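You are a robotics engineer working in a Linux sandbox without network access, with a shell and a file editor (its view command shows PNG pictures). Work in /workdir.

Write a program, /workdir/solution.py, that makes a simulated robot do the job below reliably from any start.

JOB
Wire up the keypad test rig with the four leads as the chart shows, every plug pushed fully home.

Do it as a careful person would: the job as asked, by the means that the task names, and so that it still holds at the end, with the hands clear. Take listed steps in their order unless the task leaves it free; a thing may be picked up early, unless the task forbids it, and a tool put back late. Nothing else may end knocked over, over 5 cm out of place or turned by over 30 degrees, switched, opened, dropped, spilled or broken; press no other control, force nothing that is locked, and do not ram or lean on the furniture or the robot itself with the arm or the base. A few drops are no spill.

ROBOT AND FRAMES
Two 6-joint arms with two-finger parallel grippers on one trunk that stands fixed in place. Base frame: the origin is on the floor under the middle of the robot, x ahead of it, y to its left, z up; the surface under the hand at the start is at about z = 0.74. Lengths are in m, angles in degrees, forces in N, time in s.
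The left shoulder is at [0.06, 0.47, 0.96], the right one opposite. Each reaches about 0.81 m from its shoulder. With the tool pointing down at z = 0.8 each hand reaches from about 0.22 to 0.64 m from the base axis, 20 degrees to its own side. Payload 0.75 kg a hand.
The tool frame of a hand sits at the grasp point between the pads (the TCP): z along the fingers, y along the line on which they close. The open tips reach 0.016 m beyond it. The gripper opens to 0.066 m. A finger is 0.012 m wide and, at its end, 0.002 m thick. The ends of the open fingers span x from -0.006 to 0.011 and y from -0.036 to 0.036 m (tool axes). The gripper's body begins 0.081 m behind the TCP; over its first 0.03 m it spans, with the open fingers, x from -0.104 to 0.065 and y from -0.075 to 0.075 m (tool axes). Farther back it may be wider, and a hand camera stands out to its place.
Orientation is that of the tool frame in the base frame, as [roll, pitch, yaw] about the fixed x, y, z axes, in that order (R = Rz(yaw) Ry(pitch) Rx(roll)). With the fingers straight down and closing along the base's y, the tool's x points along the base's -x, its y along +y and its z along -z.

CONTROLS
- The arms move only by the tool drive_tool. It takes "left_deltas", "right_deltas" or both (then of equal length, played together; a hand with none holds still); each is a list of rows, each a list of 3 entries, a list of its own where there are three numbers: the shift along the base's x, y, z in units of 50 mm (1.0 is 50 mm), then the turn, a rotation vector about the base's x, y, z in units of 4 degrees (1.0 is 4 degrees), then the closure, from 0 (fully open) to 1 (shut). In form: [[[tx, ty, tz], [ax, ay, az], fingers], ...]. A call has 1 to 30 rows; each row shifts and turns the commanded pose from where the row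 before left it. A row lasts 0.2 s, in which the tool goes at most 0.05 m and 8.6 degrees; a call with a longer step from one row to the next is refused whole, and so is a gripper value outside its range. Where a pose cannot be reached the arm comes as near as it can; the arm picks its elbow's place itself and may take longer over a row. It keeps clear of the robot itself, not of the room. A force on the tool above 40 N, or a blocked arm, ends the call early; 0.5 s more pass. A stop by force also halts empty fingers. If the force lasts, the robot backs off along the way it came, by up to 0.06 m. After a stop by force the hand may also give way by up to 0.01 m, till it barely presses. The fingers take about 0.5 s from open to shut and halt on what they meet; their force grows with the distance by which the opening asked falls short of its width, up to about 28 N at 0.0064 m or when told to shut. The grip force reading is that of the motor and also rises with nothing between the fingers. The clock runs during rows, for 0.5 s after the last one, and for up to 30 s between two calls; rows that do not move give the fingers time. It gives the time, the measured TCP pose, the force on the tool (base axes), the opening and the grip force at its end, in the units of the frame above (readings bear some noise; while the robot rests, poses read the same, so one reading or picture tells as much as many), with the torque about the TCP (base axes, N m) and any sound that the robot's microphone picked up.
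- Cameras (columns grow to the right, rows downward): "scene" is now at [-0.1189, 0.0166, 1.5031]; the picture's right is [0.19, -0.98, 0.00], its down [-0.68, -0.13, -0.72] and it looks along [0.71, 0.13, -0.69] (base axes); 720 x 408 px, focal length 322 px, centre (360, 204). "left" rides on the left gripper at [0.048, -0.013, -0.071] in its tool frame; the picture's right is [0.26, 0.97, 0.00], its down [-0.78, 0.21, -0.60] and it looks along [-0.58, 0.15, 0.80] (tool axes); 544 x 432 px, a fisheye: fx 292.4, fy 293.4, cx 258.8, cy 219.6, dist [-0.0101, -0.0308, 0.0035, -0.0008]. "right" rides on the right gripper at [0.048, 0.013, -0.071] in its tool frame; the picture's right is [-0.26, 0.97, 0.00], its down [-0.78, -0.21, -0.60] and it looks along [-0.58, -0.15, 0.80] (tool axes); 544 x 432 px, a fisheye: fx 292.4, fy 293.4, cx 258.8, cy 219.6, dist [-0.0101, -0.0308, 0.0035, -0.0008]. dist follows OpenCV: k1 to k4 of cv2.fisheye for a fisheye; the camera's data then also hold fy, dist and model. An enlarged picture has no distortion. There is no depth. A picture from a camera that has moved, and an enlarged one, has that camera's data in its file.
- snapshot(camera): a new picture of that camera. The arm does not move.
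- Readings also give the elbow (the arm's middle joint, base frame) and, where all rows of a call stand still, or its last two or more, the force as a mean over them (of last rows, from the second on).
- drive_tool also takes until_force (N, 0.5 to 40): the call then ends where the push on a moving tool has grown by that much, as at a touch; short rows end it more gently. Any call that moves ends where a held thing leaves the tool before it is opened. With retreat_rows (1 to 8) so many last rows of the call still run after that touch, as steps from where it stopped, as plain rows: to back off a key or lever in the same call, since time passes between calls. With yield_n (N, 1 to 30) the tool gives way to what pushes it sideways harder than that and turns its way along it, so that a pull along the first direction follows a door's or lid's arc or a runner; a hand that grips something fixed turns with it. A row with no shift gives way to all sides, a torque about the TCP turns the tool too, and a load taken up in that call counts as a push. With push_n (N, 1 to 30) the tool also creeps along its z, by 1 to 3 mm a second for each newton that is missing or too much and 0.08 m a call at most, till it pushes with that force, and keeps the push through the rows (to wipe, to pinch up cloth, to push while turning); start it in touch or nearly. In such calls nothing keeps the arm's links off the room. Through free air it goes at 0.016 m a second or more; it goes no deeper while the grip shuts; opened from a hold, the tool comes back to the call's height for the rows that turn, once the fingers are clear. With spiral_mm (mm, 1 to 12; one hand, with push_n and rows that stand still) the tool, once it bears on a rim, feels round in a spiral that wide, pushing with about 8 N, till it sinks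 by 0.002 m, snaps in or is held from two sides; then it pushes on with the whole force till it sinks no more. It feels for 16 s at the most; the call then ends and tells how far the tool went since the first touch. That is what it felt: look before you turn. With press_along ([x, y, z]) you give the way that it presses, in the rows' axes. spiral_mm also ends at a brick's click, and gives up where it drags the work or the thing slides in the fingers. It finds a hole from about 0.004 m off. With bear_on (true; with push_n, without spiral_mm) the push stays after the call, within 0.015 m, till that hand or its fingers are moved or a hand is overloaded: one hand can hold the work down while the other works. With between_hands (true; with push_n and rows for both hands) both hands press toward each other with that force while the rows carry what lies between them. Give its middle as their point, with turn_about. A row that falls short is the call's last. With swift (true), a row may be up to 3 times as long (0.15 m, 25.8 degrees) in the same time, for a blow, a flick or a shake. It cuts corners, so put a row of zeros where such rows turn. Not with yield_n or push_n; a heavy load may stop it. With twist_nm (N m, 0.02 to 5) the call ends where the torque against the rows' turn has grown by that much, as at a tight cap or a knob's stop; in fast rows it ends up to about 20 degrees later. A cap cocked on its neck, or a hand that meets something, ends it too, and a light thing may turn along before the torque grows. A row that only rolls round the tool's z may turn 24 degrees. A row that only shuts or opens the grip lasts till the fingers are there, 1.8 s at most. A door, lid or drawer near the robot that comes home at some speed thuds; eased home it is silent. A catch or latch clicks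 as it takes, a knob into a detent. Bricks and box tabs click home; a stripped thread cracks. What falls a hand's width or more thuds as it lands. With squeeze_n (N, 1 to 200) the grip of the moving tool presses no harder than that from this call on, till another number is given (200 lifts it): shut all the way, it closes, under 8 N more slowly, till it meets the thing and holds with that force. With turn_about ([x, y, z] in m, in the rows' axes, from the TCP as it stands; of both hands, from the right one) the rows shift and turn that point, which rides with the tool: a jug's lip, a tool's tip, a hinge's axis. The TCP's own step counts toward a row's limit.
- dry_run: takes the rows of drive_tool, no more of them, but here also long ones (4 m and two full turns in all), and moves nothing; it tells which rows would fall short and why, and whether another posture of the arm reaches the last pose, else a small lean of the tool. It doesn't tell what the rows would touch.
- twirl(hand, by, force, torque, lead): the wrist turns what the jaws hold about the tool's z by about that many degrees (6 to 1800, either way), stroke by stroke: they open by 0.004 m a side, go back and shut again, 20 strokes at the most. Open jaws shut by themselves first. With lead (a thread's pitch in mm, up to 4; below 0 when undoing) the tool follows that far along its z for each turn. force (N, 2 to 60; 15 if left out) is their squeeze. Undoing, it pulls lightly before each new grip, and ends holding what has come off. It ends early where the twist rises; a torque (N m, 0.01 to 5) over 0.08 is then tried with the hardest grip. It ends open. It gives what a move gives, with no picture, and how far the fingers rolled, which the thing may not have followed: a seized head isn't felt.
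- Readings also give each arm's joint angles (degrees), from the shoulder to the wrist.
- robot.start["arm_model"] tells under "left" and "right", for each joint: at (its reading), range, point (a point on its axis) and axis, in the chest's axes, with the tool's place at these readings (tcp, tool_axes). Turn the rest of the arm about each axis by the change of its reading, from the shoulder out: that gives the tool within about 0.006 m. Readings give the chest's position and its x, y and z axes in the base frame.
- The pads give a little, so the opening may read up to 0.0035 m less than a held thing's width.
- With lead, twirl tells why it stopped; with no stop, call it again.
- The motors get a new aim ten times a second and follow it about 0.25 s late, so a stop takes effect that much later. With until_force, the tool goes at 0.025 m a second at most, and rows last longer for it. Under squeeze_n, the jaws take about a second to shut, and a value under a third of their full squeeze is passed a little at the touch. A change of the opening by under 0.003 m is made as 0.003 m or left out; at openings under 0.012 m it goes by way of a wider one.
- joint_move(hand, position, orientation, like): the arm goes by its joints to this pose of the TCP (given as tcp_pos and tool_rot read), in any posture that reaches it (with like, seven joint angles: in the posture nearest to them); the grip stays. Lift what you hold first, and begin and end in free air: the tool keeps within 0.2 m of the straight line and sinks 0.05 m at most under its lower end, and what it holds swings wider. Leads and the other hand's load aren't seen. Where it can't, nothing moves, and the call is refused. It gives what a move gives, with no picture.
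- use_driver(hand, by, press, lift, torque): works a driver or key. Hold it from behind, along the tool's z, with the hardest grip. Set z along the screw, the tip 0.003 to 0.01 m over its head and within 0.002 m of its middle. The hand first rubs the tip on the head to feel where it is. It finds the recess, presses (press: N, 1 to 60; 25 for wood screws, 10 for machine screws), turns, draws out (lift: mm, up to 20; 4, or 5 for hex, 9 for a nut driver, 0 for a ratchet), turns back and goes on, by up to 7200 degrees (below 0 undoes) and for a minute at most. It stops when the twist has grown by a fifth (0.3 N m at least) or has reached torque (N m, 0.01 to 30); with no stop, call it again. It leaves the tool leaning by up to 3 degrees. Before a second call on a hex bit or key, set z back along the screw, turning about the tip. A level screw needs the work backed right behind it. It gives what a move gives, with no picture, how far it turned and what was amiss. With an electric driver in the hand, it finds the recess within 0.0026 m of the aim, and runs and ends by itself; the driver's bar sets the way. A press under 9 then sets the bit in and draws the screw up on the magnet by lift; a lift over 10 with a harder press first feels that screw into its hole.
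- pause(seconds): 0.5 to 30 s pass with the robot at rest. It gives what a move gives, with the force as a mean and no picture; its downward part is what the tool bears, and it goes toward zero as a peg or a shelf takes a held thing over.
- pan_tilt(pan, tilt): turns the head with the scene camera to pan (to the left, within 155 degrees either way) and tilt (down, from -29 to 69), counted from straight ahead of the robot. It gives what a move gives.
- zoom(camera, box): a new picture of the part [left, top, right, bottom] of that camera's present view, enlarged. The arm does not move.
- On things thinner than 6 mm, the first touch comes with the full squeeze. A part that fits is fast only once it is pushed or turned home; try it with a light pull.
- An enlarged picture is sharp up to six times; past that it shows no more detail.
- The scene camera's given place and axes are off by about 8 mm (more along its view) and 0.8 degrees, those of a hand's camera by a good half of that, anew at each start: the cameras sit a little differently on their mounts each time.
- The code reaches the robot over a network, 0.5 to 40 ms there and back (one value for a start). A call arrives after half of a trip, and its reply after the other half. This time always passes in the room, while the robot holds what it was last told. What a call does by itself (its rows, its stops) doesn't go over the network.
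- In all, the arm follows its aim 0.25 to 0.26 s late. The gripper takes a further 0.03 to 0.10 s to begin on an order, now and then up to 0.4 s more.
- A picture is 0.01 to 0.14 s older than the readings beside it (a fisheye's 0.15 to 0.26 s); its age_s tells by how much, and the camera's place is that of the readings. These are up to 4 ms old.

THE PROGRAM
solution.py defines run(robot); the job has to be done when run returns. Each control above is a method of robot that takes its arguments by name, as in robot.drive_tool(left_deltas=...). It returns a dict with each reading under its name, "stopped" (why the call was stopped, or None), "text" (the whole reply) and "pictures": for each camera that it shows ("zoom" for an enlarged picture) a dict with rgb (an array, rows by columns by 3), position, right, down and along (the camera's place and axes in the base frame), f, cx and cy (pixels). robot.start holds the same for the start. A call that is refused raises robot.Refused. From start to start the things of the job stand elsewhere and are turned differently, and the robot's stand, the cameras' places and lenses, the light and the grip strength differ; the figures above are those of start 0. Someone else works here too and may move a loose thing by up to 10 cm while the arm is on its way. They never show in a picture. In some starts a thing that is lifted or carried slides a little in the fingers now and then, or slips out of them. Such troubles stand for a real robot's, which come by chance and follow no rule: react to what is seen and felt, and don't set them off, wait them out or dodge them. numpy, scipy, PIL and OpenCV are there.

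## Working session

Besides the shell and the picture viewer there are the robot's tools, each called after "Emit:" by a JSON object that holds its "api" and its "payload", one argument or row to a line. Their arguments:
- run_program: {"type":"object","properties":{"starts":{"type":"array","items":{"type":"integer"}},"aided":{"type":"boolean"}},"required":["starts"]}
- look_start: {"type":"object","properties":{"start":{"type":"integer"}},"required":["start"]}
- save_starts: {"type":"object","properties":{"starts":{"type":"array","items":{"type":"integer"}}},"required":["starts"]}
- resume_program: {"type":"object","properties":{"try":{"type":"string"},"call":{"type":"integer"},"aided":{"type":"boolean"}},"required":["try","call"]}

Start 0 reads:
t: 0.0
left_tcp_pos: [0.3222, 0.2665, 1.0736]
left_tool_rot: [179.3, -0.9, 179.9]
left_contact_force: [0.1, -0.7, -0.1]
left_moment: [-0.03, -0.04, -0.01]
left_finger_gap: 0.066
left_gripper_force: 0.1
left_joint angles: [37.8, -4.4, 0.0, 92.6, 0.0, 93.0, 37.6]
left_elbow: [0.089, 0.4481, 1.2641]
right_tcp_pos: [0.2862, -0.0266, 1.0456]
right_tool_rot: [-178.7, -0.7, -179.6]
right_contact_force: [-1.0, -1.2, -1.4]
right_moment: [0.06, -0.03, -0.01]
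right_finger_gap: 0.066
right_gripper_force: 0.0
right_joint angles: [62.9, 32.0, 0.0, 46.0, 0.1, 103.4, 62.5]
right_elbow: [0.155, -0.283, 1.1831]
chest position: [0.0001, 0.0001, 0.96]
chest axes: [[1.0, 0.0, 0.0], [0.0, 1.0, 0.0], [0.0, 0.0, 1.0]]
head pan, tilt: [10.7, 44.0]
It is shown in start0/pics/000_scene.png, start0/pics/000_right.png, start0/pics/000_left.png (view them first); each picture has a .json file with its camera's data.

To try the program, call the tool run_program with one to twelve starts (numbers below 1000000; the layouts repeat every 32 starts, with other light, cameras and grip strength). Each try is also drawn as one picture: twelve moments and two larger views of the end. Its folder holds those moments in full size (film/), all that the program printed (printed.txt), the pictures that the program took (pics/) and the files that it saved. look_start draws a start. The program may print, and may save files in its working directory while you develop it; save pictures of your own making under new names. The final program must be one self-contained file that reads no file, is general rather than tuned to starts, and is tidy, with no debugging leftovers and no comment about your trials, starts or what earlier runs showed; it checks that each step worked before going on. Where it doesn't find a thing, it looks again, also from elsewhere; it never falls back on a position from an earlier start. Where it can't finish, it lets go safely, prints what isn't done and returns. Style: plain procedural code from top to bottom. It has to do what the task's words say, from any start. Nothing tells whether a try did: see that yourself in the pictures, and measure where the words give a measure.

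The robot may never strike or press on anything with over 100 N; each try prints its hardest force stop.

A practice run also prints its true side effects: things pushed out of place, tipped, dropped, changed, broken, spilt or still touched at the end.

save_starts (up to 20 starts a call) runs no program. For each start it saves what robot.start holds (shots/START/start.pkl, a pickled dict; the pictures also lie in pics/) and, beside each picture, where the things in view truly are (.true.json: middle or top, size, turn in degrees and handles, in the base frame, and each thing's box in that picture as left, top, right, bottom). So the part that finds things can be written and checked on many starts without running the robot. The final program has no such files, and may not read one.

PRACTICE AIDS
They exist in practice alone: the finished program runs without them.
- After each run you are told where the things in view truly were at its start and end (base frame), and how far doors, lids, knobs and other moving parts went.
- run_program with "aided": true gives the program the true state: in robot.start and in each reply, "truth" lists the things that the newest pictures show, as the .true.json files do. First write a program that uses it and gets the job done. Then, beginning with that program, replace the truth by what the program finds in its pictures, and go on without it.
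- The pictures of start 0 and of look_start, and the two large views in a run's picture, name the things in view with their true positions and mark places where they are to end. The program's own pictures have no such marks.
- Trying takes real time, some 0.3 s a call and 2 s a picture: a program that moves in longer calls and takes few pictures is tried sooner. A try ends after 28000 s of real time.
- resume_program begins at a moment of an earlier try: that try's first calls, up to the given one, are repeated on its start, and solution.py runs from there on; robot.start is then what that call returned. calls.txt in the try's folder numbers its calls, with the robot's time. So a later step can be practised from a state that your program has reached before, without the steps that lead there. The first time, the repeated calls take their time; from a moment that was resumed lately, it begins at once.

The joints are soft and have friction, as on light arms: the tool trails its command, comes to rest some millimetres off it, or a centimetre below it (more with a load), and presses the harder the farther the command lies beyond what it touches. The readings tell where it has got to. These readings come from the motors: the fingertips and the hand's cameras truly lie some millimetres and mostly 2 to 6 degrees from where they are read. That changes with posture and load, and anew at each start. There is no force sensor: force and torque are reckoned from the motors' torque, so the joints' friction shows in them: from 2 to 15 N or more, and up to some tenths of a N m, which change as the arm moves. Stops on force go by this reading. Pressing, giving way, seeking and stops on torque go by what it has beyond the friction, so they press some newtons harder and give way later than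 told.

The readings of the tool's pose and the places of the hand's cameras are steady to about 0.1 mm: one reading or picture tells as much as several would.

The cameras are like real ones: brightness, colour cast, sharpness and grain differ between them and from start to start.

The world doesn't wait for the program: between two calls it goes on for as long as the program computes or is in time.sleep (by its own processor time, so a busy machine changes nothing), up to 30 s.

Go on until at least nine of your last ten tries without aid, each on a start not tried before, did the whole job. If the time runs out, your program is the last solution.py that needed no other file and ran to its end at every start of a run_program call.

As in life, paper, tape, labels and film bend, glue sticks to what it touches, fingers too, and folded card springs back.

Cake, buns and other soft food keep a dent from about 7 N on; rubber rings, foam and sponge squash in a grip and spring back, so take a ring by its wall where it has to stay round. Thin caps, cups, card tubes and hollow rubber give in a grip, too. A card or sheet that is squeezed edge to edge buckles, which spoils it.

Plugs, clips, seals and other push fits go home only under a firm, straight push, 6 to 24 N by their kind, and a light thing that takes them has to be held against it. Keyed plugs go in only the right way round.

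```bash
cd /workdir; ls -laR . | head -50; cat start0/pics/*.json; nproc; free -g; python3 -V; pip list 2>/dev/null | head -50
```

```text
.:
total 16
drwxr-xr-x  4 agent agent 4096 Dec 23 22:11 .
drwxr-xr-x 22 root  root  4096 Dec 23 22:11 ..
drwxr-xr-x  2 agent agent 4096 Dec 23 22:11 pics
drwxr-xr-x  3 agent agent 4096 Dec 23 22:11 start0

./pics:
total 8
drwxr-xr-x 2 agent agent 4096 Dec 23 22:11 .
drwxr-xr-x 4 agent agent 4096 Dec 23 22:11 ..

./start0:
total 12
drwxr-xr-x 3 agent agent 4096 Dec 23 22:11 .
drwxr-xr-x 4 agent agent 4096 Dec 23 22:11 ..
drwxr-xr-x 2 agent agent 4096 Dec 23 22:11 pics

./start0/pics:
total 1180
drwxr-xr-x 2 agent agent   4096 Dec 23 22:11 .
drwxr-xr-x 3 agent agent   4096 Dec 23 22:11 ..
-rw-r--r-- 1 agent agent    276 Jan  1  1970 000_left.json
-rw-r--r-- 1 agent agent 341950 Jan  1  1970 000_left.png
-rw-r--r-- 1 agent agent    279 Jan  1  1970 000_right.json
-rw-r--r-- 1 agent agent 365714 Jan  1  1970 000_right.png
-rw-r--r-- 1 agent agent    199 Jan  1  1970 000_scene.json
-rw-r--r-- 1 agent agent 472073 Jan  1  1970 000_scene.png
{"position": [0.2749, 0.2525, 1.1451], "right": [-0.2533, 0.9672, 0.0177], "down": [0.7861, 0.1951, 0.5864], "along": [0.5638, 0.1625, -0.8098], "f": 292.4, "cx": 258.8, "cy": 219.6, "fy": 293.4, "dist": [-0.0101, -0.0308, 0.0035, -0.0008], "model": "fisheye", "age_s": 0.184}{"position": [0.2385, -0.0134, 1.1162], "right": [0.2488, 0.9683, -0.0227], "down": [0.7843, -0.1877, 0.5912], "along": [0.5682, -0.1649, -0.8062], "f": 292.4, "cx": 258.8, "cy": 219.6, "fy": 293.4, "dist": [-0.0101, -0.0308, 0.0035, -0.0008], "model": "fisheye", "age_s": 0.175}{"position": [-0.1189, 0.0166, 1.5031], "right": [0.1855, -0.9827, 0.0], "down": [-0.6827, -0.1289, -0.7192], "along": [0.7067, 0.1334, -0.6948], "f": 322.1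, "cx": 360.0, "cy": 204.0, "age_s": 0.044}2
               total        used        free      shared  buff/cache   available
Mem:               3           0           3           0           0           3
Swap:              0           0           0
Python 3.13.15
```

View /workdir/start0/pics/000_scene.png

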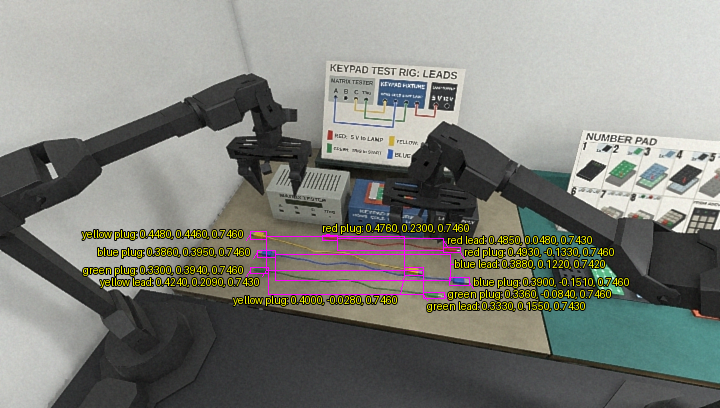

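View /workdir/start0/pics/000_right.png

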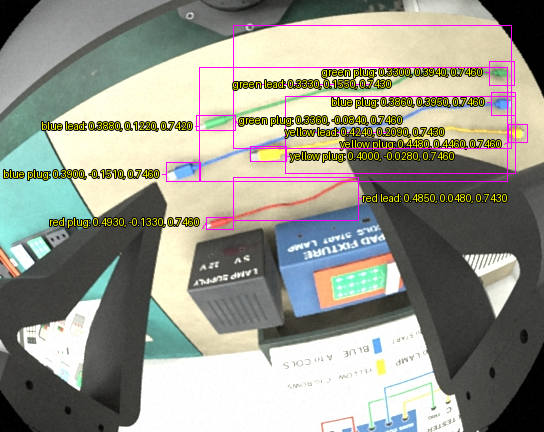

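View /workdir/start0/pics/000_left.png

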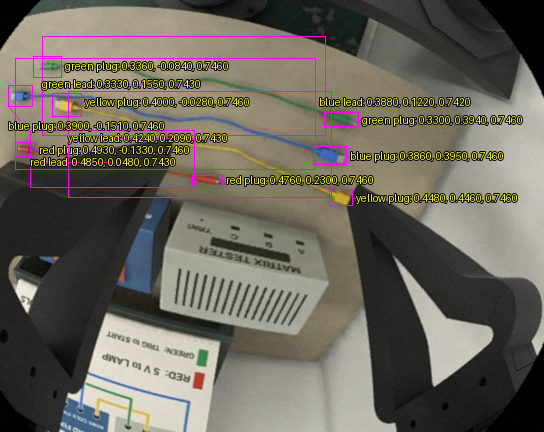

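Emit:
{"api": "save_starts", "payload": {
  "starts": [0,1,2,3,4,5,6,7,8,9,10,11,12,13,14,15]
}}

```text
shots/0: start.pkl, pics/000_scene.true.json, pics/000_right.true.json, pics/000_left.true.json
shots/1: start.pkl, pics/000_scene.true.json, pics/000_right.true.json, pics/000_left.true.json
shots/2: start.pkl, pics/000_scene.true.json, pics/000_right.true.json, pics/000_left.true.json
shots/3: start.pkl, pics/000_scene.true.json, pics/000_right.true.json, pics/000_left.true.json
shots/4: start.pkl, pics/000_scene.true.json, pics/000_right.true.json, pics/000_left.true.json
shots/5: start.pkl, pics/000_scene.true.json, pics/000_right.true.json, pics/000_left.true.json
shots/6: start.pkl, pics/000_scene.true.json, pics/000_right.true.json, pics/000_left.true.json
shots/7: start.pkl, pics/000_scene.true.json, pics/000_right.true.json, pics/000_left.true.json
shots/8: start.pkl, pics/000_scene.true.json, pics/000_right.true.json, pics/000_left.true.json
shots/9: start.pkl, pics/000_scene.true.json, pics/000_right.true.json, pics/000_left.true.json
shots/10: start.pkl, pics/000_scene.true.json, pics/000_right.true.json, pics/000_left.true.json
shots/11: start.pkl, pics/000_scene.true.json, pics/000_right.true.json, pics/000_left.true.json
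shots/12: start.pkl, pics/000_scene.true.json, pics/000_right.true.json, pics/000_left.true.json
shots/13: start.pkl, pics/000_scene.true.json, pics/000_right.true.json, pics/000_left.true.json
shots/14: start.pkl, pics/000_scene.true.json, pics/000_right.true.json, pics/000_left.true.json
shots/15: start.pkl, pics/000_scene.true.json, pics/000_right.true.json, pics/000_left.true.json
```

Emit:
{"api": "look_start", "payload": {
  "start": 1
}}

```text
t: 0.0
left_tcp_pos: [0.3025, 0.1849, 1.1115]
left_tool_rot: [179.1, -0.8, 179.8]
left_contact_force: [-0.1, 0.1, 0.0]
left_moment: [-0.03, 0.04, 0.02]
left_finger_gap: 0.066
left_gripper_force: 0.1
left_joint angles: [49.6, 4.7, 0.0, 74.4, 0.0, 102.2, 49.4]
left_elbow: [0.114, 0.4057, 1.254]
right_tcp_pos: [0.349, -0.0441, 1.0206]
right_tool_rot: [-178.9, -0.8, -179.5]
right_contact_force: [0.4, 1.6, 0.2]
right_moment: [-0.05, 0.04, -0.03]
right_finger_gap: 0.066
right_gripper_force: 0.1
right_joint angles: [55.8, 35.8, 0.0, 44.2, 0.1, 101.3, 55.3]
right_elbow: [0.186, -0.2851, 1.1679]
chest position: [-0.0002, 0.0002, 0.9601]
chest axes: [[1.0, 0.0, 0.0], [0.0, 1.0, 0.0], [0.0, 0.0, 1.0]]
head pan, tilt: [3.8, 52.2]
pictures: runs/002_start1/pics/000_scene.png, runs/002_start1/pics/000_right.png, runs/002_start1/pics/000_left.png
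```

```bash
cd /workdir; ls shots/0 shots/0/pics; cat shots/0/pics/000_scene.true.json; echo; python3 -c "
import pickle
s=pickle.load(open('shots/0/start.pkl','rb'))
for k,v in s.items():
    if k=='pictures':
        for c,p in v.items(): print(c,{a:(b if a!='rgb' else b.shape) for a,b in p.items()})
    else: print(k,':',v)
import cv2,scipy,numpy;print(cv2.__version__,scipy.__version__,numpy.__version__)
"
python3 -c "
from PIL import Image
ims=[Image.open(f'shots/{i}/pics/000_scene.png') for i in range(16)]
for k in range(2):
    W=Image.new('RGB',(1440,408*4))
    for i in range(8): W.paste(ims[k*8+i],((i%2)*720,(i//2)*408))
    W.save(f'/tmp/m{k}.png')
"
```

```text
shots/0:
pics
start.pkl

shots/0/pics:
000_left.json
000_left.png
000_left.true.json
000_right.json
000_right.png
000_right.true.json
000_scene.json
000_scene.png
000_scene.true.json
{"time_s": 0.0, "things": [{"name": "red lead", "centre": [0.485, 0.048, 0.743], "corners": [[0.477, 0.208, 0.746], [0.492, -0.111, 0.746], [0.492, -0.111, 0.746], [0.477, 0.208, 0.746]], "top_z": 0.746, "box": [337, 238, 443, 250]}, {"name": "red plug", "centre": [0.476, 0.23, 0.746], "size": [0.012, 0.012, 0.048], "yaw": 3.0, "tilt": 90, "foot_top_z": [0.74, 0.752], "box": [322, 235, 337, 240]}, {"name": "red plug", "centre": [0.493, -0.133, 0.746], "size": [0.012, 0.012, 0.048], "yaw": -177.0, "tilt": 90, "foot_top_z": [0.74, 0.752], "box": [443, 247, 460, 252]}, {"name": "yellow lead", "centre": [0.424, 0.209, 0.743], "corners": [[0.402, -0.005, 0.746], [0.402, -0.005, 0.746], [0.445, 0.423, 0.746], [0.445, 0.423, 0.746]], "top_z": 0.746, "box": [266, 236, 404, 270]}, {"name": "yellow plug", "centre": [0.448, 0.446, 0.746], "size": [0.016, 0.013, 0.051], "yaw": -6.0, "tilt": 90, "foot_top_z": [0.74, 0.753], "box": [250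, 231, 266, 239]}, {"name": "yellow plug", "centre": [0.4, -0.028, 0.746], "size": [0.016, 0.013, 0.051], "yaw": 175.0, "tilt": 90, "foot_top_z": [0.74, 0.753], "box": [404, 267, 423, 275]}, {"name": "green lead", "centre": [0.333, 0.155, 0.743], "corners": [[0.33, 0.37, 0.746], [0.335, -0.06, 0.746], [0.335, -0.06, 0.746], [0.33, 0.37, 0.746]], "top_z": 0.746, "box": [268, 270, 423, 294]}, {"name": "green plug", "centre": [0.33, 0.394, 0.746], "size": [0.012, 0.012, 0.052], "yaw": 1.0, "tilt": 90, "foot_top_z": [0.74, 0.752], "box": [250, 267, 268, 273]}, {"name": "green plug", "centre": [0.336, -0.084, 0.746], "size": [0.012, 0.012, 0.052], "yaw": -179.0, "tilt": 90, "foot_top_z": [0.74, 0.752], "box": [423, 292, 444, 298]}, {"name": "blue lead", "centre": [0.388, 0.122, 0.742], "corners": [[0.387, 0.372, 0.746], [0.39, -0.128, 0.746], [0.39, -0.128, 0.746], [0.387, 0.372, 0.746]], "top_z": 0.746, "box": [275, 254, 450, 280]}, {"name": "blue plug", "centre": [0.386, 0.395, 0.746], "size": [0.016, 0.013, 0.051], "yaw": 0.0, "tilt": 90, "foot_top_z": [0.74, 0.753], "box": [257, 250, 275, 257]}, {"name": "blue plug", "centre": [0.39, -0.151, 0.746], "size": [0.016, 0.013, 0.051], "yaw": -179.0, "tilt": 90, "foot_top_z": [0.74, 0.753], "box": [449, 277, 469, 285]}]}
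stopped : None
text : t: 0.0
left_tcp_pos: [0.3222, 0.2665, 1.0736]
left_tool_rot: [179.3, -0.9, 179.9]
left_contact_force: [0.1, -0.7, -0.1]
left_moment: [-0.03, -0.04, -0.01]
left_finger_gap: 0.066
left_gripper_force: 0.1
left_joint angles: [37.8, -4.4, 0.0, 92.6, 0.0, 93.0, 37.6]
left_elbow: [0.089, 0.4481, 1.2641]
right_tcp_pos: [0.2862, -0.0266, 1.0456]
right_tool_rot: [-178.7, -0.7, -179.6]
right_contact_force: [-1.0, -1.2, -1.4]
right_moment: [0.06, -0.03, -0.01]
right_finger_gap: 0.066
right_gripper_force: 0.0
right_joint angles: [62.9, 32.0, 0.0, 46.0, 0.1, 103.4, 62.5]
right_elbow: [0.155, -0.283, 1.1831]
chest position: [0.0001, 0.0001, 0.96]
chest axes: [[1.0, 0.0, 0.0], [0.0, 1.0, 0.0], [0.0, 0.0, 1.0]]
head pan, tilt: [10.7, 44.0]
t : 0.0
left_tcp_pos : [0.3222, 0.2665, 1.0736]
left_tool_rot : [179.3, -0.9, 179.9]
left_contact_force : [0.1, -0.7, -0.1]
left_moment : [-0.03, -0.04, -0.01]
left_finger_gap : 0.066
left_gripper_force : 0.1
left_joint angles : [37.8, -4.4, 0.0, 92.6, 0.0, 93.0, 37.6]
left_elbow : [0.089, 0.4481, 1.2641]
right_tcp_pos : [0.2862, -0.0266, 1.0456]
right_tool_rot : [-178.7, -0.7, -179.6]
right_contact_force : [-1.0, -1.2, -1.4]
right_moment : [0.06, -0.03, -0.01]
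right_finger_gap : 0.066
right_gripper_force : 0.0
right_joint angles : [62.9, 32.0, 0.0, 46.0, 0.1, 103.4, 62.5]
right_elbow : [0.155, -0.283, 1.1831]
chest position : [0.0001, 0.0001, 0.96]
chest axes : [[1.0, 0.0, 0.0], [0.0, 1.0, 0.0], [0.0, 0.0, 1.0]]
head pan, tilt : [10.7, 44.0]
scene {'position': array([-0.1189,  0.0166,  1.5031]), 'right': array([ 0.1855, -0.9827,  0.    ]), 'down': array([-0.6827, -0.1289, -0.7192]), 'along': array([ 0.7067,  0.1334, -0.6948]), 'f': 322.1, 'cx': 360.0, 'cy': 204.0, 'age_s': 0.044, 'rgb': (408, 720, 3)}
right {'position': array([ 0.2385, -0.0134,  1.1162]), 'right': array([ 0.2488,  0.9683, -0.0227]), 'down': array([ 0.7843, -0.1877,  0.5912]), 'along': array([ 0.5682, -0.1649, -0.8062]), 'f': 292.4, 'cx': 258.8, 'cy': 219.6, 'fy': 293.4, 'dist': array([-0.0101, -0.0308,  0.0035, -0.0008]), 'model': 'fisheye', 'age_s': 0.175, 'rgb': (432, 544, 3)}
left {'position': array([0.2749, 0.2525, 1.1451]), 'right': array([-0.2533,  0.9672,  0.0177]), 'down': array([0.7861, 0.1951, 0.5864]), 'along': array([ 0.5638,  0.1625, -0.8098]), 'f': 292.4, 'cx': 258.8, 'cy': 219.6, 'fy': 293.4, 'dist': array([-0.0101, -0.0308,  0.0035, -0.0008]), 'model': 'fisheye', 'age_s': 0.184, 'rgb': (432, 544, 3)}
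arm_model : {'left': {'at': [37.76, -4.45, 0.0, 92.62, 0.02, 93.03, 37.62], 'range': [[-175.0, 175.0], [-104.0, 70.0], [0.0, 0.0], [2.0, 178.0], [-175.0, 175.0], [-105.0, 126.0], [-175.0, 175.0]], 'point': [[0.06, 0.47, -0.048], [0.06, 0.47, 0.0], [0.06, 0.47, 0.0], [0.0885, 0.4479, 0.3037], [0.2466, 0.3255, 0.3101], [0.3256, 0.2643, 0.3133], [0.3238, 0.2656, 0.2085]], 'axis': [[0.0, 0.0, -1.0], [0.6124, 0.7906, 0.0], [0.0, 0.0, 0.0], [0.6124, 0.7906, 0.0], [-0.7902, 0.612, -0.0318], [0.6124, 0.7906, -0.0003], [0.0168, -0.0127, 0.9998]], 'slides': [False, False, False, False, False, False, False], 'tcp': [0.3223, 0.2668, 0.1136], 'tool_axes': [[-0.9999, 0.0016, 0.016], [0.0018, 0.9999, 0.0126], [-0.016, 0.0127, -0.9998]]}, 'right': {'at': [62.94, 31.99, 0.0, 46.02, 0.05, 103.44, 62.45], 'range': [[-175.0, 175.0], [-104.0, 70.0], [0.0, 0.0], [2.0, 178.0], [-175.0, 175.0], [-105.0, 126.0], [-175.0, 175.0]], 'point': [[0.06, -0.47, -0.0481], [0.06, -0.47, 0.0], [0.06, -0.47, 0.0], [0.1553, -0.2835, 0.2229], [0.2443, -0.1093, 0.2645], [0.2888, -0.0222, 0.2852], [0.2875, -0.0245, 0.1805]], 'axis': [[0.0, 0.0, 1.0], [-0.8905, 0.455, 0.0], [0.0, 0.0, 0.0], [-0.8905, 0.455, 0.0], [0.445, 0.8711, 0.2078], [-0.8906, 0.4548, 0.0009], [-0.0123, -0.022, -0.9997]], 'slides': [False, False, False, False, False, False, False], 'tcp': [0.2864, -0.0266, 0.0855], 'tool_axes': [[-0.9999, -0.0077, 0.0117], [-0.008, 0.9997, -0.022], [-0.0115, -0.022, -0.9997]]}}
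4.12.0 1.16.1 2.3.5
```

View /tmp/m0.png

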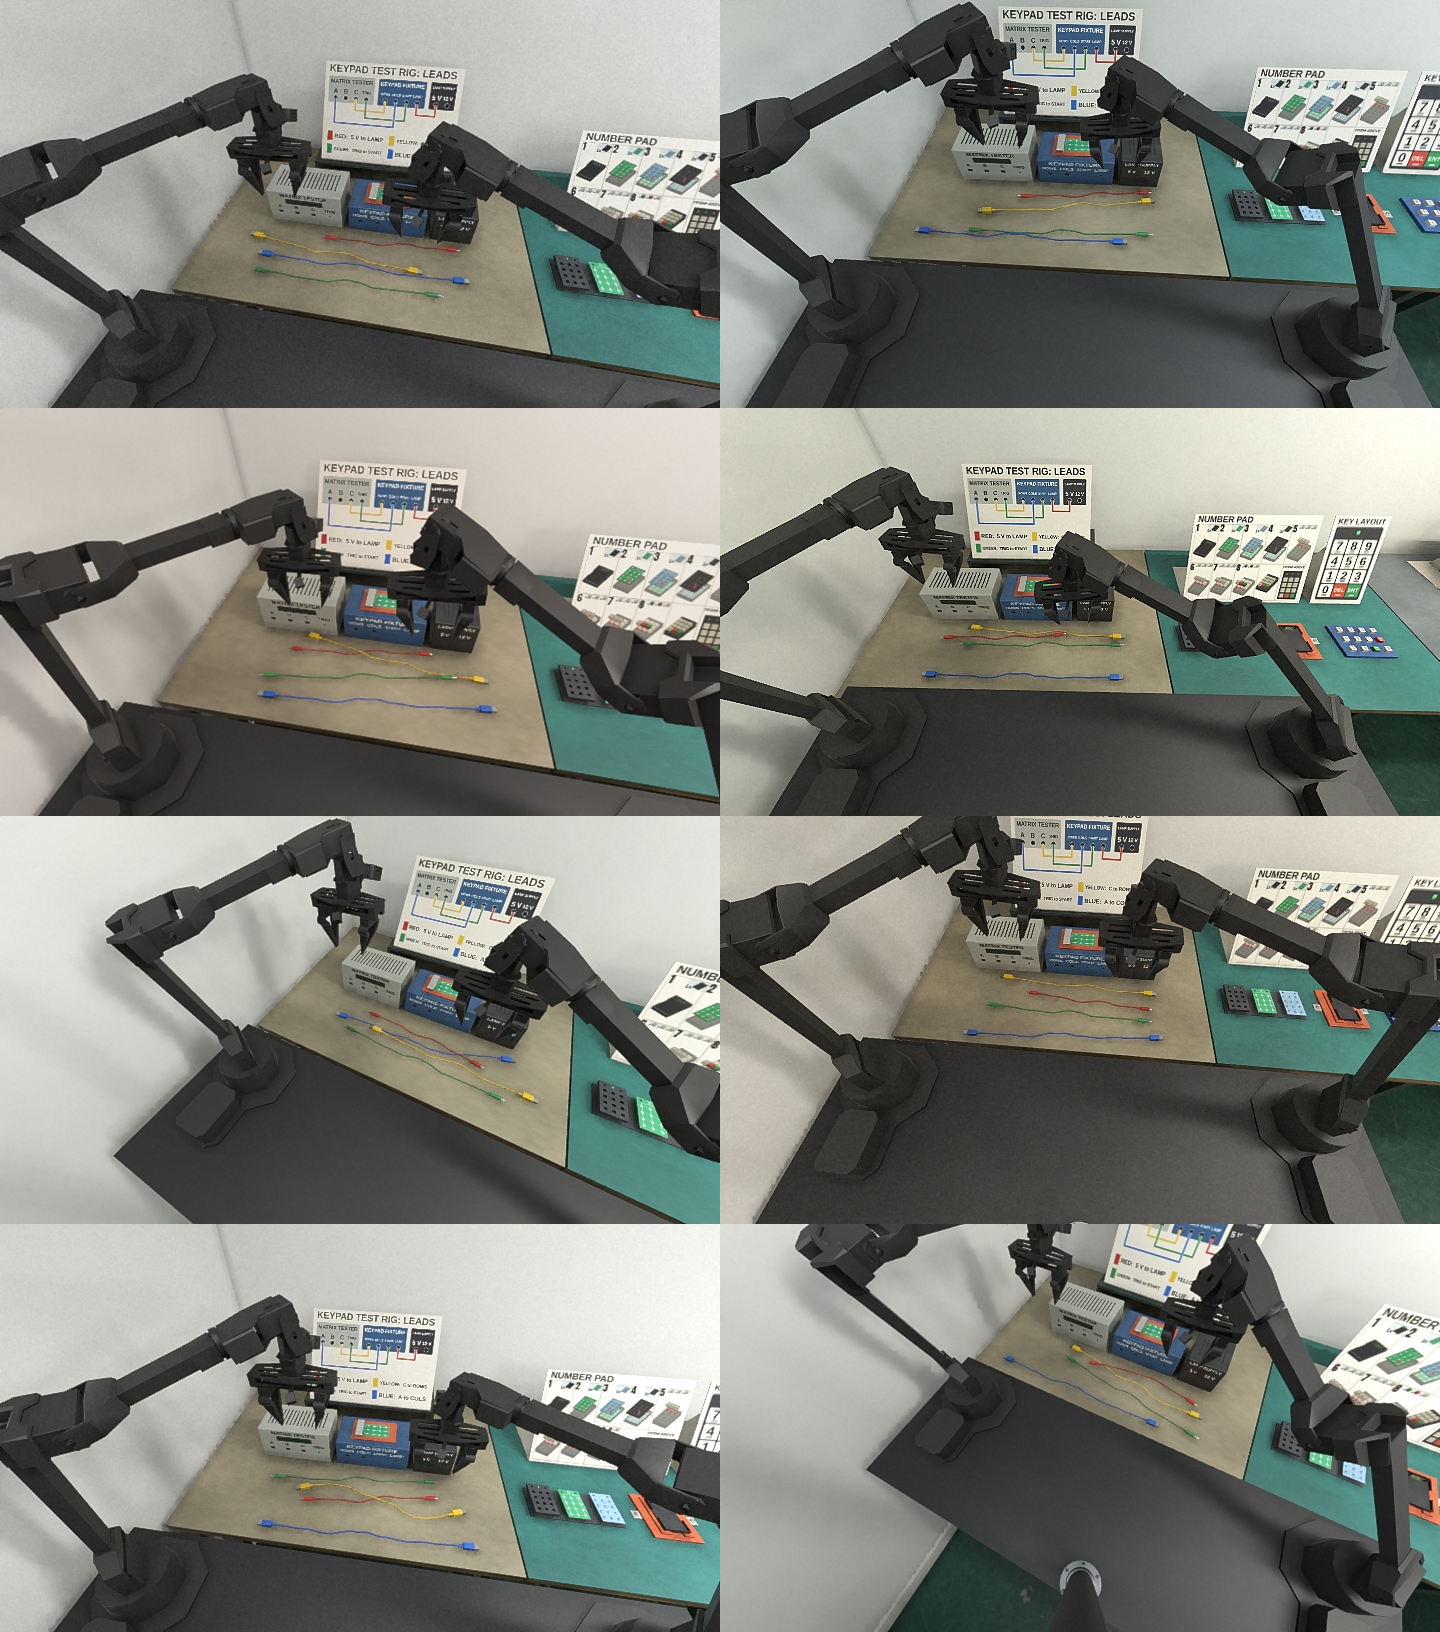

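View /tmp/m1.png

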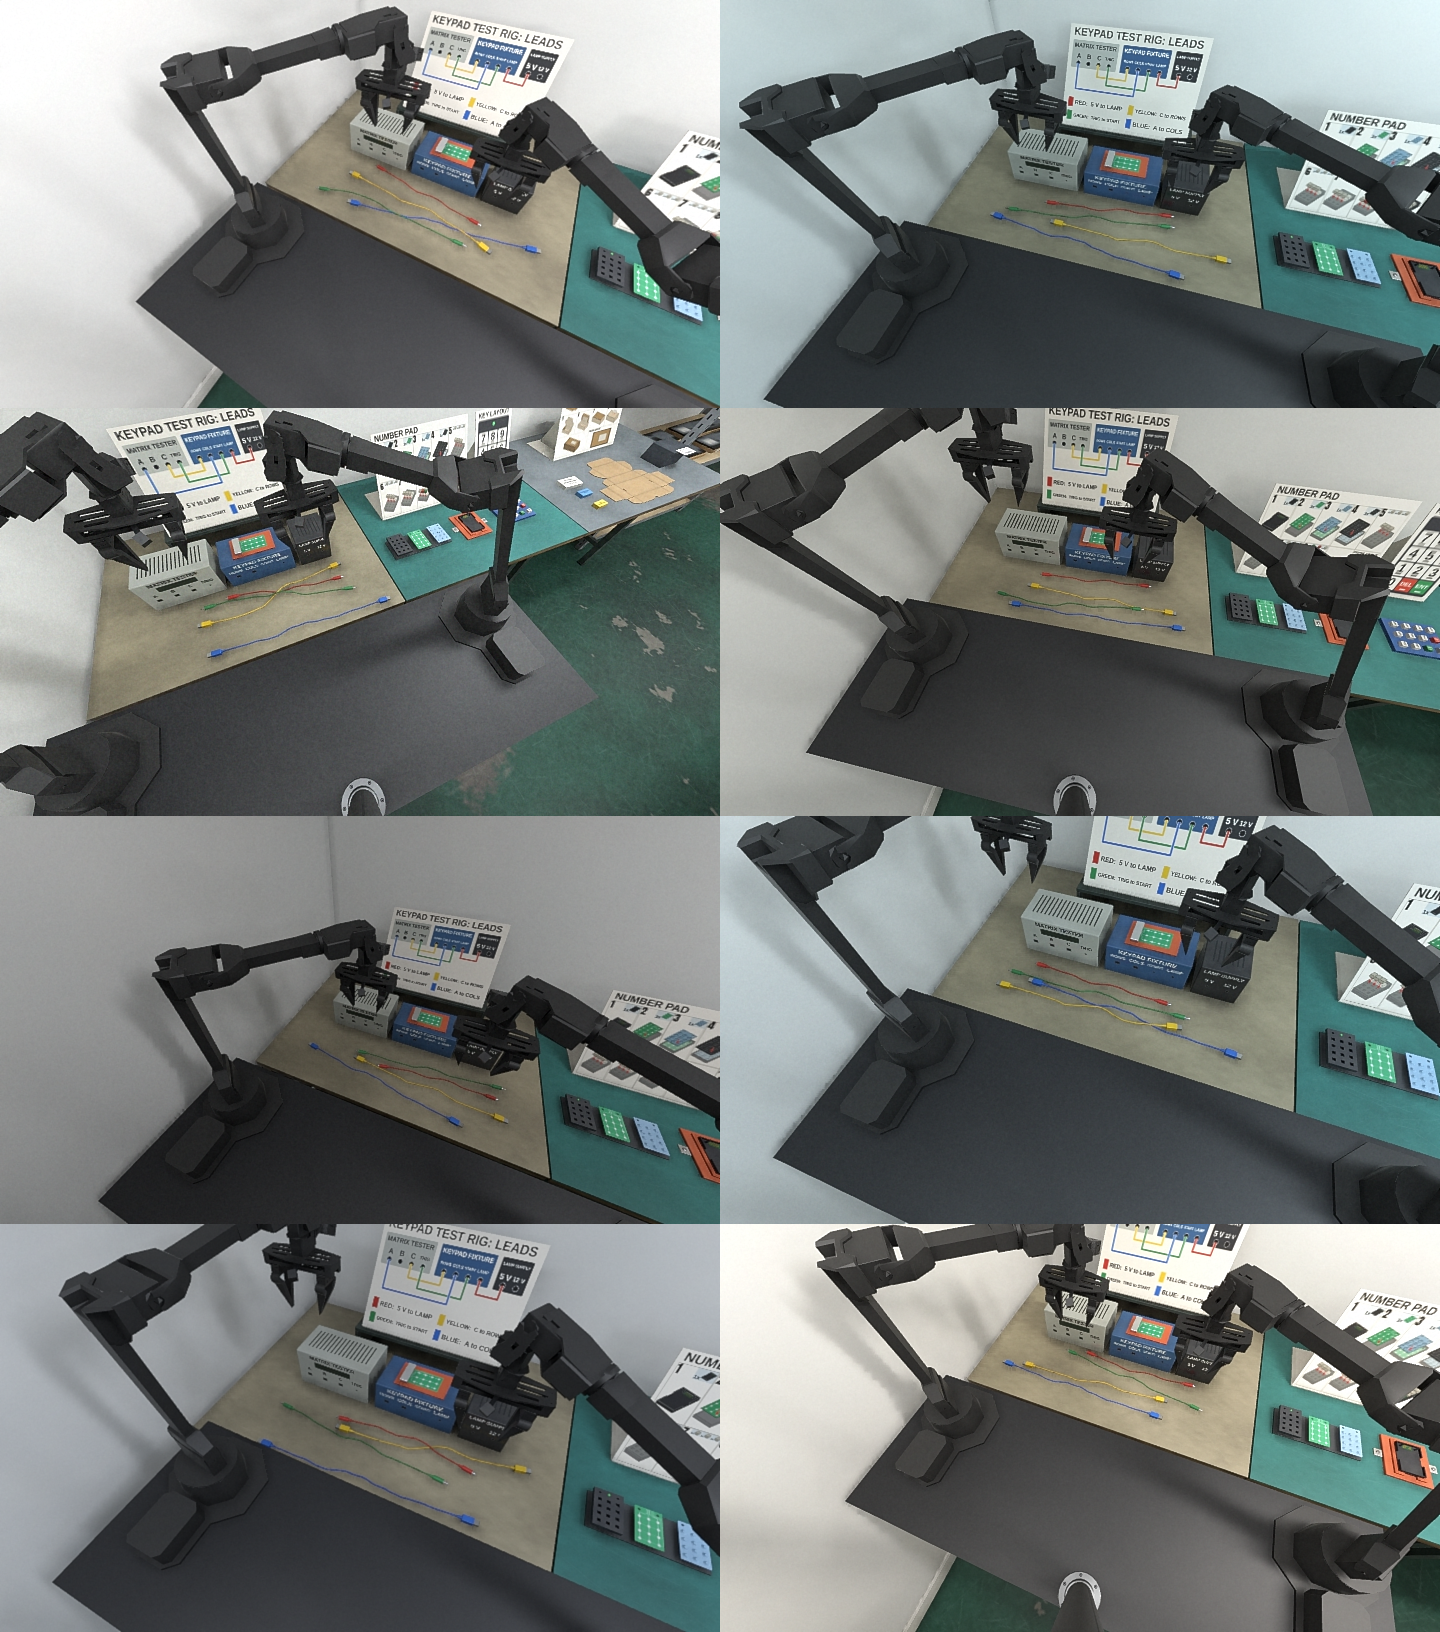

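```bash
cd /workdir; cat > solution.py <<'EOF'
import numpy as np
def run(robot):
    r = robot.drive_tool(left_deltas=[[[0,0.8,0],[0,0,0],0]]*4, right_deltas=[[[0,-0.8,0],[0,0,0],0]]*4)
    print(r['text']); print(list(r['pictures']))
    print({k:v for k,v in r.items() if k not in('pictures','text')})
    r = robot.snapshot(camera='scene')
    print(r['text'])
    for box in ([310,50,480,170],[260,160,360,240],[340,170,440,245],[410,180,500,255],[240,220,340,290],[390,235,490,305]):
        r = robot.zoom(camera='scene', box=box)
        print(r['text'])
        p=r['pictures']['zoom']; print({a:(b if a!='rgb' else b.shape) for a,b in p.items()})
EOF
```

```text
(no output)
```

Emit:
{"api": "run_program", "payload": {
  "starts": [0],
  "aided": true
}}

```text
start 0: the program ran to its end; ended at 1 s after 8 calls; force stops 0; side effects: none; picture: runs/003_start0/film.png
truly, at the start (base frame, m): red lead middle [0.485, 0.048, 0.743]; red plug middle [0.476, 0.23, 0.746], turned 3.0 degrees; red plug middle [0.493, -0.133, 0.746], turned -177.0 degrees; yellow lead middle [0.424, 0.209, 0.743]; yellow plug middle [0.448, 0.446, 0.746], turned -6.0 degrees; yellow plug middle [0.4, -0.028, 0.746], turned 175.0 degrees; green lead middle [0.333, 0.155, 0.743]; green plug middle [0.33, 0.394, 0.746], turned 1.0 degrees; green plug middle [0.336, -0.084, 0.746], turned -179.0 degrees; blue lead middle [0.388, 0.122, 0.742]; blue plug middle [0.386, 0.395, 0.746], turned 0.0 degrees; blue plug middle [0.39, -0.151, 0.746], turned -179.0 degrees
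truly, at the end (base frame, m): red lead middle [0.485, 0.048, 0.743]; red plug middle [0.476, 0.23, 0.746], turned 3.0 degrees; red plug middle [0.493, -0.133, 0.746], turned -177.0 degrees; yellow lead middle [0.424, 0.209, 0.743]; yellow plug middle [0.448, 0.446, 0.746], turned -6.0 degrees; yellow plug middle [0.4, -0.028, 0.746], turned 175.0 degrees; green lead middle [0.333, 0.155, 0.743]; green plug middle [0.33, 0.394, 0.746], turned 1.0 degrees; green plug middle [0.336, -0.084, 0.746], turned -179.0 degrees; blue lead middle [0.388, 0.122, 0.742]; blue plug middle [0.386, 0.395, 0.746], turned 0.0 degrees; blue plug middle [0.39, -0.151, 0.746], turned -179.0 degrees; top frame middle [0.46, -0.442, 0.761], turned -90.0 degrees
yaw': -179.0, 'tilt': 90, 'foot_top_z': [0.74, 0.752]}, {'name': 'blue lead', 'centre': [0.388, 0.122, 0.742], 'corners': [[0.387, 0.372, 0.746], [0.39, -0.128, 0.746], [0.39, -0.128, 0.746], [0.387, 0.372, 0.746]], 'top_z': 0.746}, {'name': 'blue plug', 'centre': [0.386, 0.395, 0.746], 'size': [0.016, 0.013, 0.051], 'yaw': 0.0, 'tilt': 90, 'foot_top_z': [0.74, 0.753]}, {'name': 'blue plug', 'centre': [0.39, -0.151, 0.746], 'size': [0.016, 0.013, 0.051], 'yaw': -179.0, 'tilt': 90, 'foot_top_z': [0.74, 0.753]}, {'name': 'top frame', 'centre': [0.46, -0.442, 0.761], 'size': [0.063, 0.1, 0.009], 'yaw': -90.0, 'tilt': 0, 'foot_top_z': [0.757, 0.766]}]}
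taken
3.40 times; it has an f, cx and cy of its own
{'position': array([-0.1189,  0.0166,  1.5031]), 'right': array([ 0.1855, -0.9827,  0.    ]), 'down': array([-0.6827, -0.1289, -0.7192]), 'along': array([ 0.7067,  0.1334, -0.6948]), 'f': 1095.0, 'cx': 241.0, 'cy': 523.6, 'age_s': 0.04, 'rgb': (408, 720, 3)}
5.10 times; it has an f, cx and cy of its own
{'position': array([-0.1189,  0.0166,  1.5031]), 'right': array([ 0.1855, -0.9827,  0.    ]), 'down': array([-0.6827, -0.1289, -0.7192]), 'along': array([ 0.7067,  0.1334, -0.6948]), 'f': 1642.5, 'cx': 615.0, 'cy': 224.4, 'age_s': 0.027, 'rgb': (408, 720, 3)}
5.44 times; it has an f, cx and cy of its own
{'position': array([-0.119 ,  0.0166,  1.5031]), 'right': array([ 0.1855, -0.9827,  0.    ]), 'down': array([-0.6827, -0.1289, -0.7192]), 'along': array([ 0.7067,  0.1334, -0.6948]), 'f': 1752.0, 'cx': 196.8, 'cy': 185.0, 'age_s': 0.047, 'rgb': (408, 720, 3)}
5.44 times; it has an f, cx and cy of its own
{'position': array([-0.1189,  0.0166,  1.5031]), 'right': array([ 0.1855, -0.9827,  0.    ]), 'down': array([-0.6827, -0.1289, -0.7192]), 'along': array([ 0.7067,  0.1334, -0.6948]), 'f': 1752.0, 'cx': -156.8, 'cy': 130.6, 'age_s': 0.044, 'rgb': (408, 720, 3)}
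5.83 times; it has an f, cx and cy of its own
{'position': array([-0.1189,  0.0166,  1.5031]), 'right': array([ 0.1855, -0.9827,  0.    ]), 'down': array([-0.6827, -0.1289, -0.7192]), 'along': array([ 0.7067,  0.1334, -0.6948]), 'f': 1877.1, 'cx': 768.0, 'cy': -93.3, 'age_s': 0.03, 'rgb': (408, 720, 3)}
5.83 times; it has an f, cx and cy of its own
{'position': array([-0.1189,  0.0166,  1.5031]), 'right': array([ 0.1855, -0.9827,  0.    ]), 'down': array([-0.6827, -0.1289, -0.7192]), 'along': array([ 0.7067,  0.1334, -0.6948]), 'f': 1877.1, 'cx': -106.3, 'cy': -180.7, 'age_s': 0.017, 'rgb': (408, 720, 3)}
```

```bash
cd /workdir; ls runs/003_start0 runs/003_start0/pics; head -c 2500 runs/003_start0/printed.txt; cat runs/003_start0/calls.txt | cut -c1-200; python3 -c "
from PIL import Image
import glob
fs=sorted(glob.glob('runs/003_start0/pics/*zoom*.png'))
W=Image.new('RGB',(1440,408*3))
for i,f in enumerate(fs): W.paste(Image.open(f),((i%2)*720,(i//2)*408))
W.save('/tmp/m.png')
"
```

```text
runs/003_start0:
calls.txt
film
film.png
pics
printed.txt
solution.py

runs/003_start0/pics:
000_left.json
000_left.png
000_right.json
000_right.png
000_scene.json
000_scene.png
002_scene.json
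002_scene.png
003_zoom.json
003_zoom.png
004_zoom.json
004_zoom.png
005_zoom.json
005_zoom.png
006_zoom.json
006_zoom.png
007_zoom.json
007_zoom.png
008_zoom.json
008_zoom.png
t: 1.3
left_tcp_pos: [0.3247, 0.4241, 1.0759]
left_tool_rot: [179.7, -1.0, -179.9]
left_contact_force: [7.9, -1.3, 3.5]
left_moment: [-0.1, -0.06, 0.11]
left_finger_gap: 0.066
left_gripper_force: 0.1
left_joint angles: [9.8, -16.4, 0.0, 104.3, -0.1, 93.2, 9.9]
left_elbow: [0.0332, 0.475, 1.265]
right_tcp_pos: [0.2857, -0.1841, 1.0484]
right_tool_rot: [-178.8, -0.8, -179.8]
right_contact_force: [5.0, 8.1, 3.7]
right_moment: [-0.03, 0.14, -0.16]
right_finger_gap: 0.066
right_gripper_force: 0.0
right_joint angles: [51.8, 1.9, 0.0, 89.9, -0.1, 89.6, 51.5]
right_elbow: [0.103, -0.415, 1.2582]
left joints allow a turn about the tool's z of: [180.0, -160.0]
right joints allow a turn about the tool's z of: [120.0, -220.0]
chest position: [0.0001, 0.0001, 0.96]
chest axes: [[1.0, 0.0, 0.0], [0.0, 1.0, 0.0], [0.0, 0.0, 1.0]]
head pan, tilt: [10.7, 44.0]
[]
{'stopped': None, 't': 1.3, 'left_tcp_pos': [0.3247, 0.4241, 1.0759], 'left_tool_rot': [179.7, -1.0, -179.9], 'left_contact_force': [7.9, -1.3, 3.5], 'left_moment': [-0.1, -0.06, 0.11], 'left_finger_gap': 0.066, 'left_gripper_force': 0.1, 'left_joint angles': [9.8, -16.4, 0.0, 104.3, -0.1, 93.2, 9.9], 'left_elbow': [0.0332, 0.475, 1.265], 'right_tcp_pos': [0.2857, -0.1841, 1.0484], 'right_tool_rot': [-178.8, -0.8, -179.8], 'right_contact_force': [5.0, 8.1, 3.7], 'right_moment': [-0.03, 0.14, -0.16], 'right_finger_gap': 0.066, 'right_gripper_force': 0.0, 'right_joint angles': [51.8, 1.9, 0.0, 89.9, -0.1, 89.6, 51.5], 'right_elbow': [0.103, -0.415, 1.2582], "left joints allow a turn about the tool's z of": [180.0, -160.0], "right joints allow a turn about the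 tool's z of": [120.0, -220.0], 'chest position': [0.0001, 0.0001, 0.96], 'chest axes': [[1.0, 0.0, 0.0], [0.0, 1.0, 0.0], [0.0, 0.0, 1.0]], 'head pan, tilt': [10.7, 44.0], 'truth': [{'name': 'red lead', 'centre': [0.485, 0.048, 0.743], 'corners': [[0.477, 0.208, 0.746], [0.492, -0.111, 0.746], [0.492, -0.111, 0.746], [0.477, 0.208, 0.746]], 'top_z': 0.746}, {'name': 'red plug', 'centre': [0.476, 0.23, 0.746], 'size': [0.012, 0.012, 0.048], 'yaw': 3.0, 'tilt': 90, 'foot_top_z': [0.74, 0.752]}, {'name': 'red plug', 'centre': [0.493, -0.133, 0.746], 'size': [0.012, 0.012, 0.048], 'yaw': -177.0, 'tilt': 90, 'foot_top_z': [0.74, 0.752]}, {'name': 'yellow lead', 'centre': [0.424, 0.209, 0.743], 'corners': [[0.402, -0.005, 0.746], [0.402, -0.005, 0.746], [0.445, 0.423, 0.746], [0.445, 0.423, 0.746]], 'top_z': 0.746}, {'name': 'yellow plug', 'centre': [0.448, 0.446, 0.1 1.3 s drive_tool
2 1.3 s snapshot
3 1.4 s zoom
4 1.4 s zoom
5 1.4 s zoom
6 1.4 s zoom
7 1.4 s zoom
8 1.5 s zoom
```

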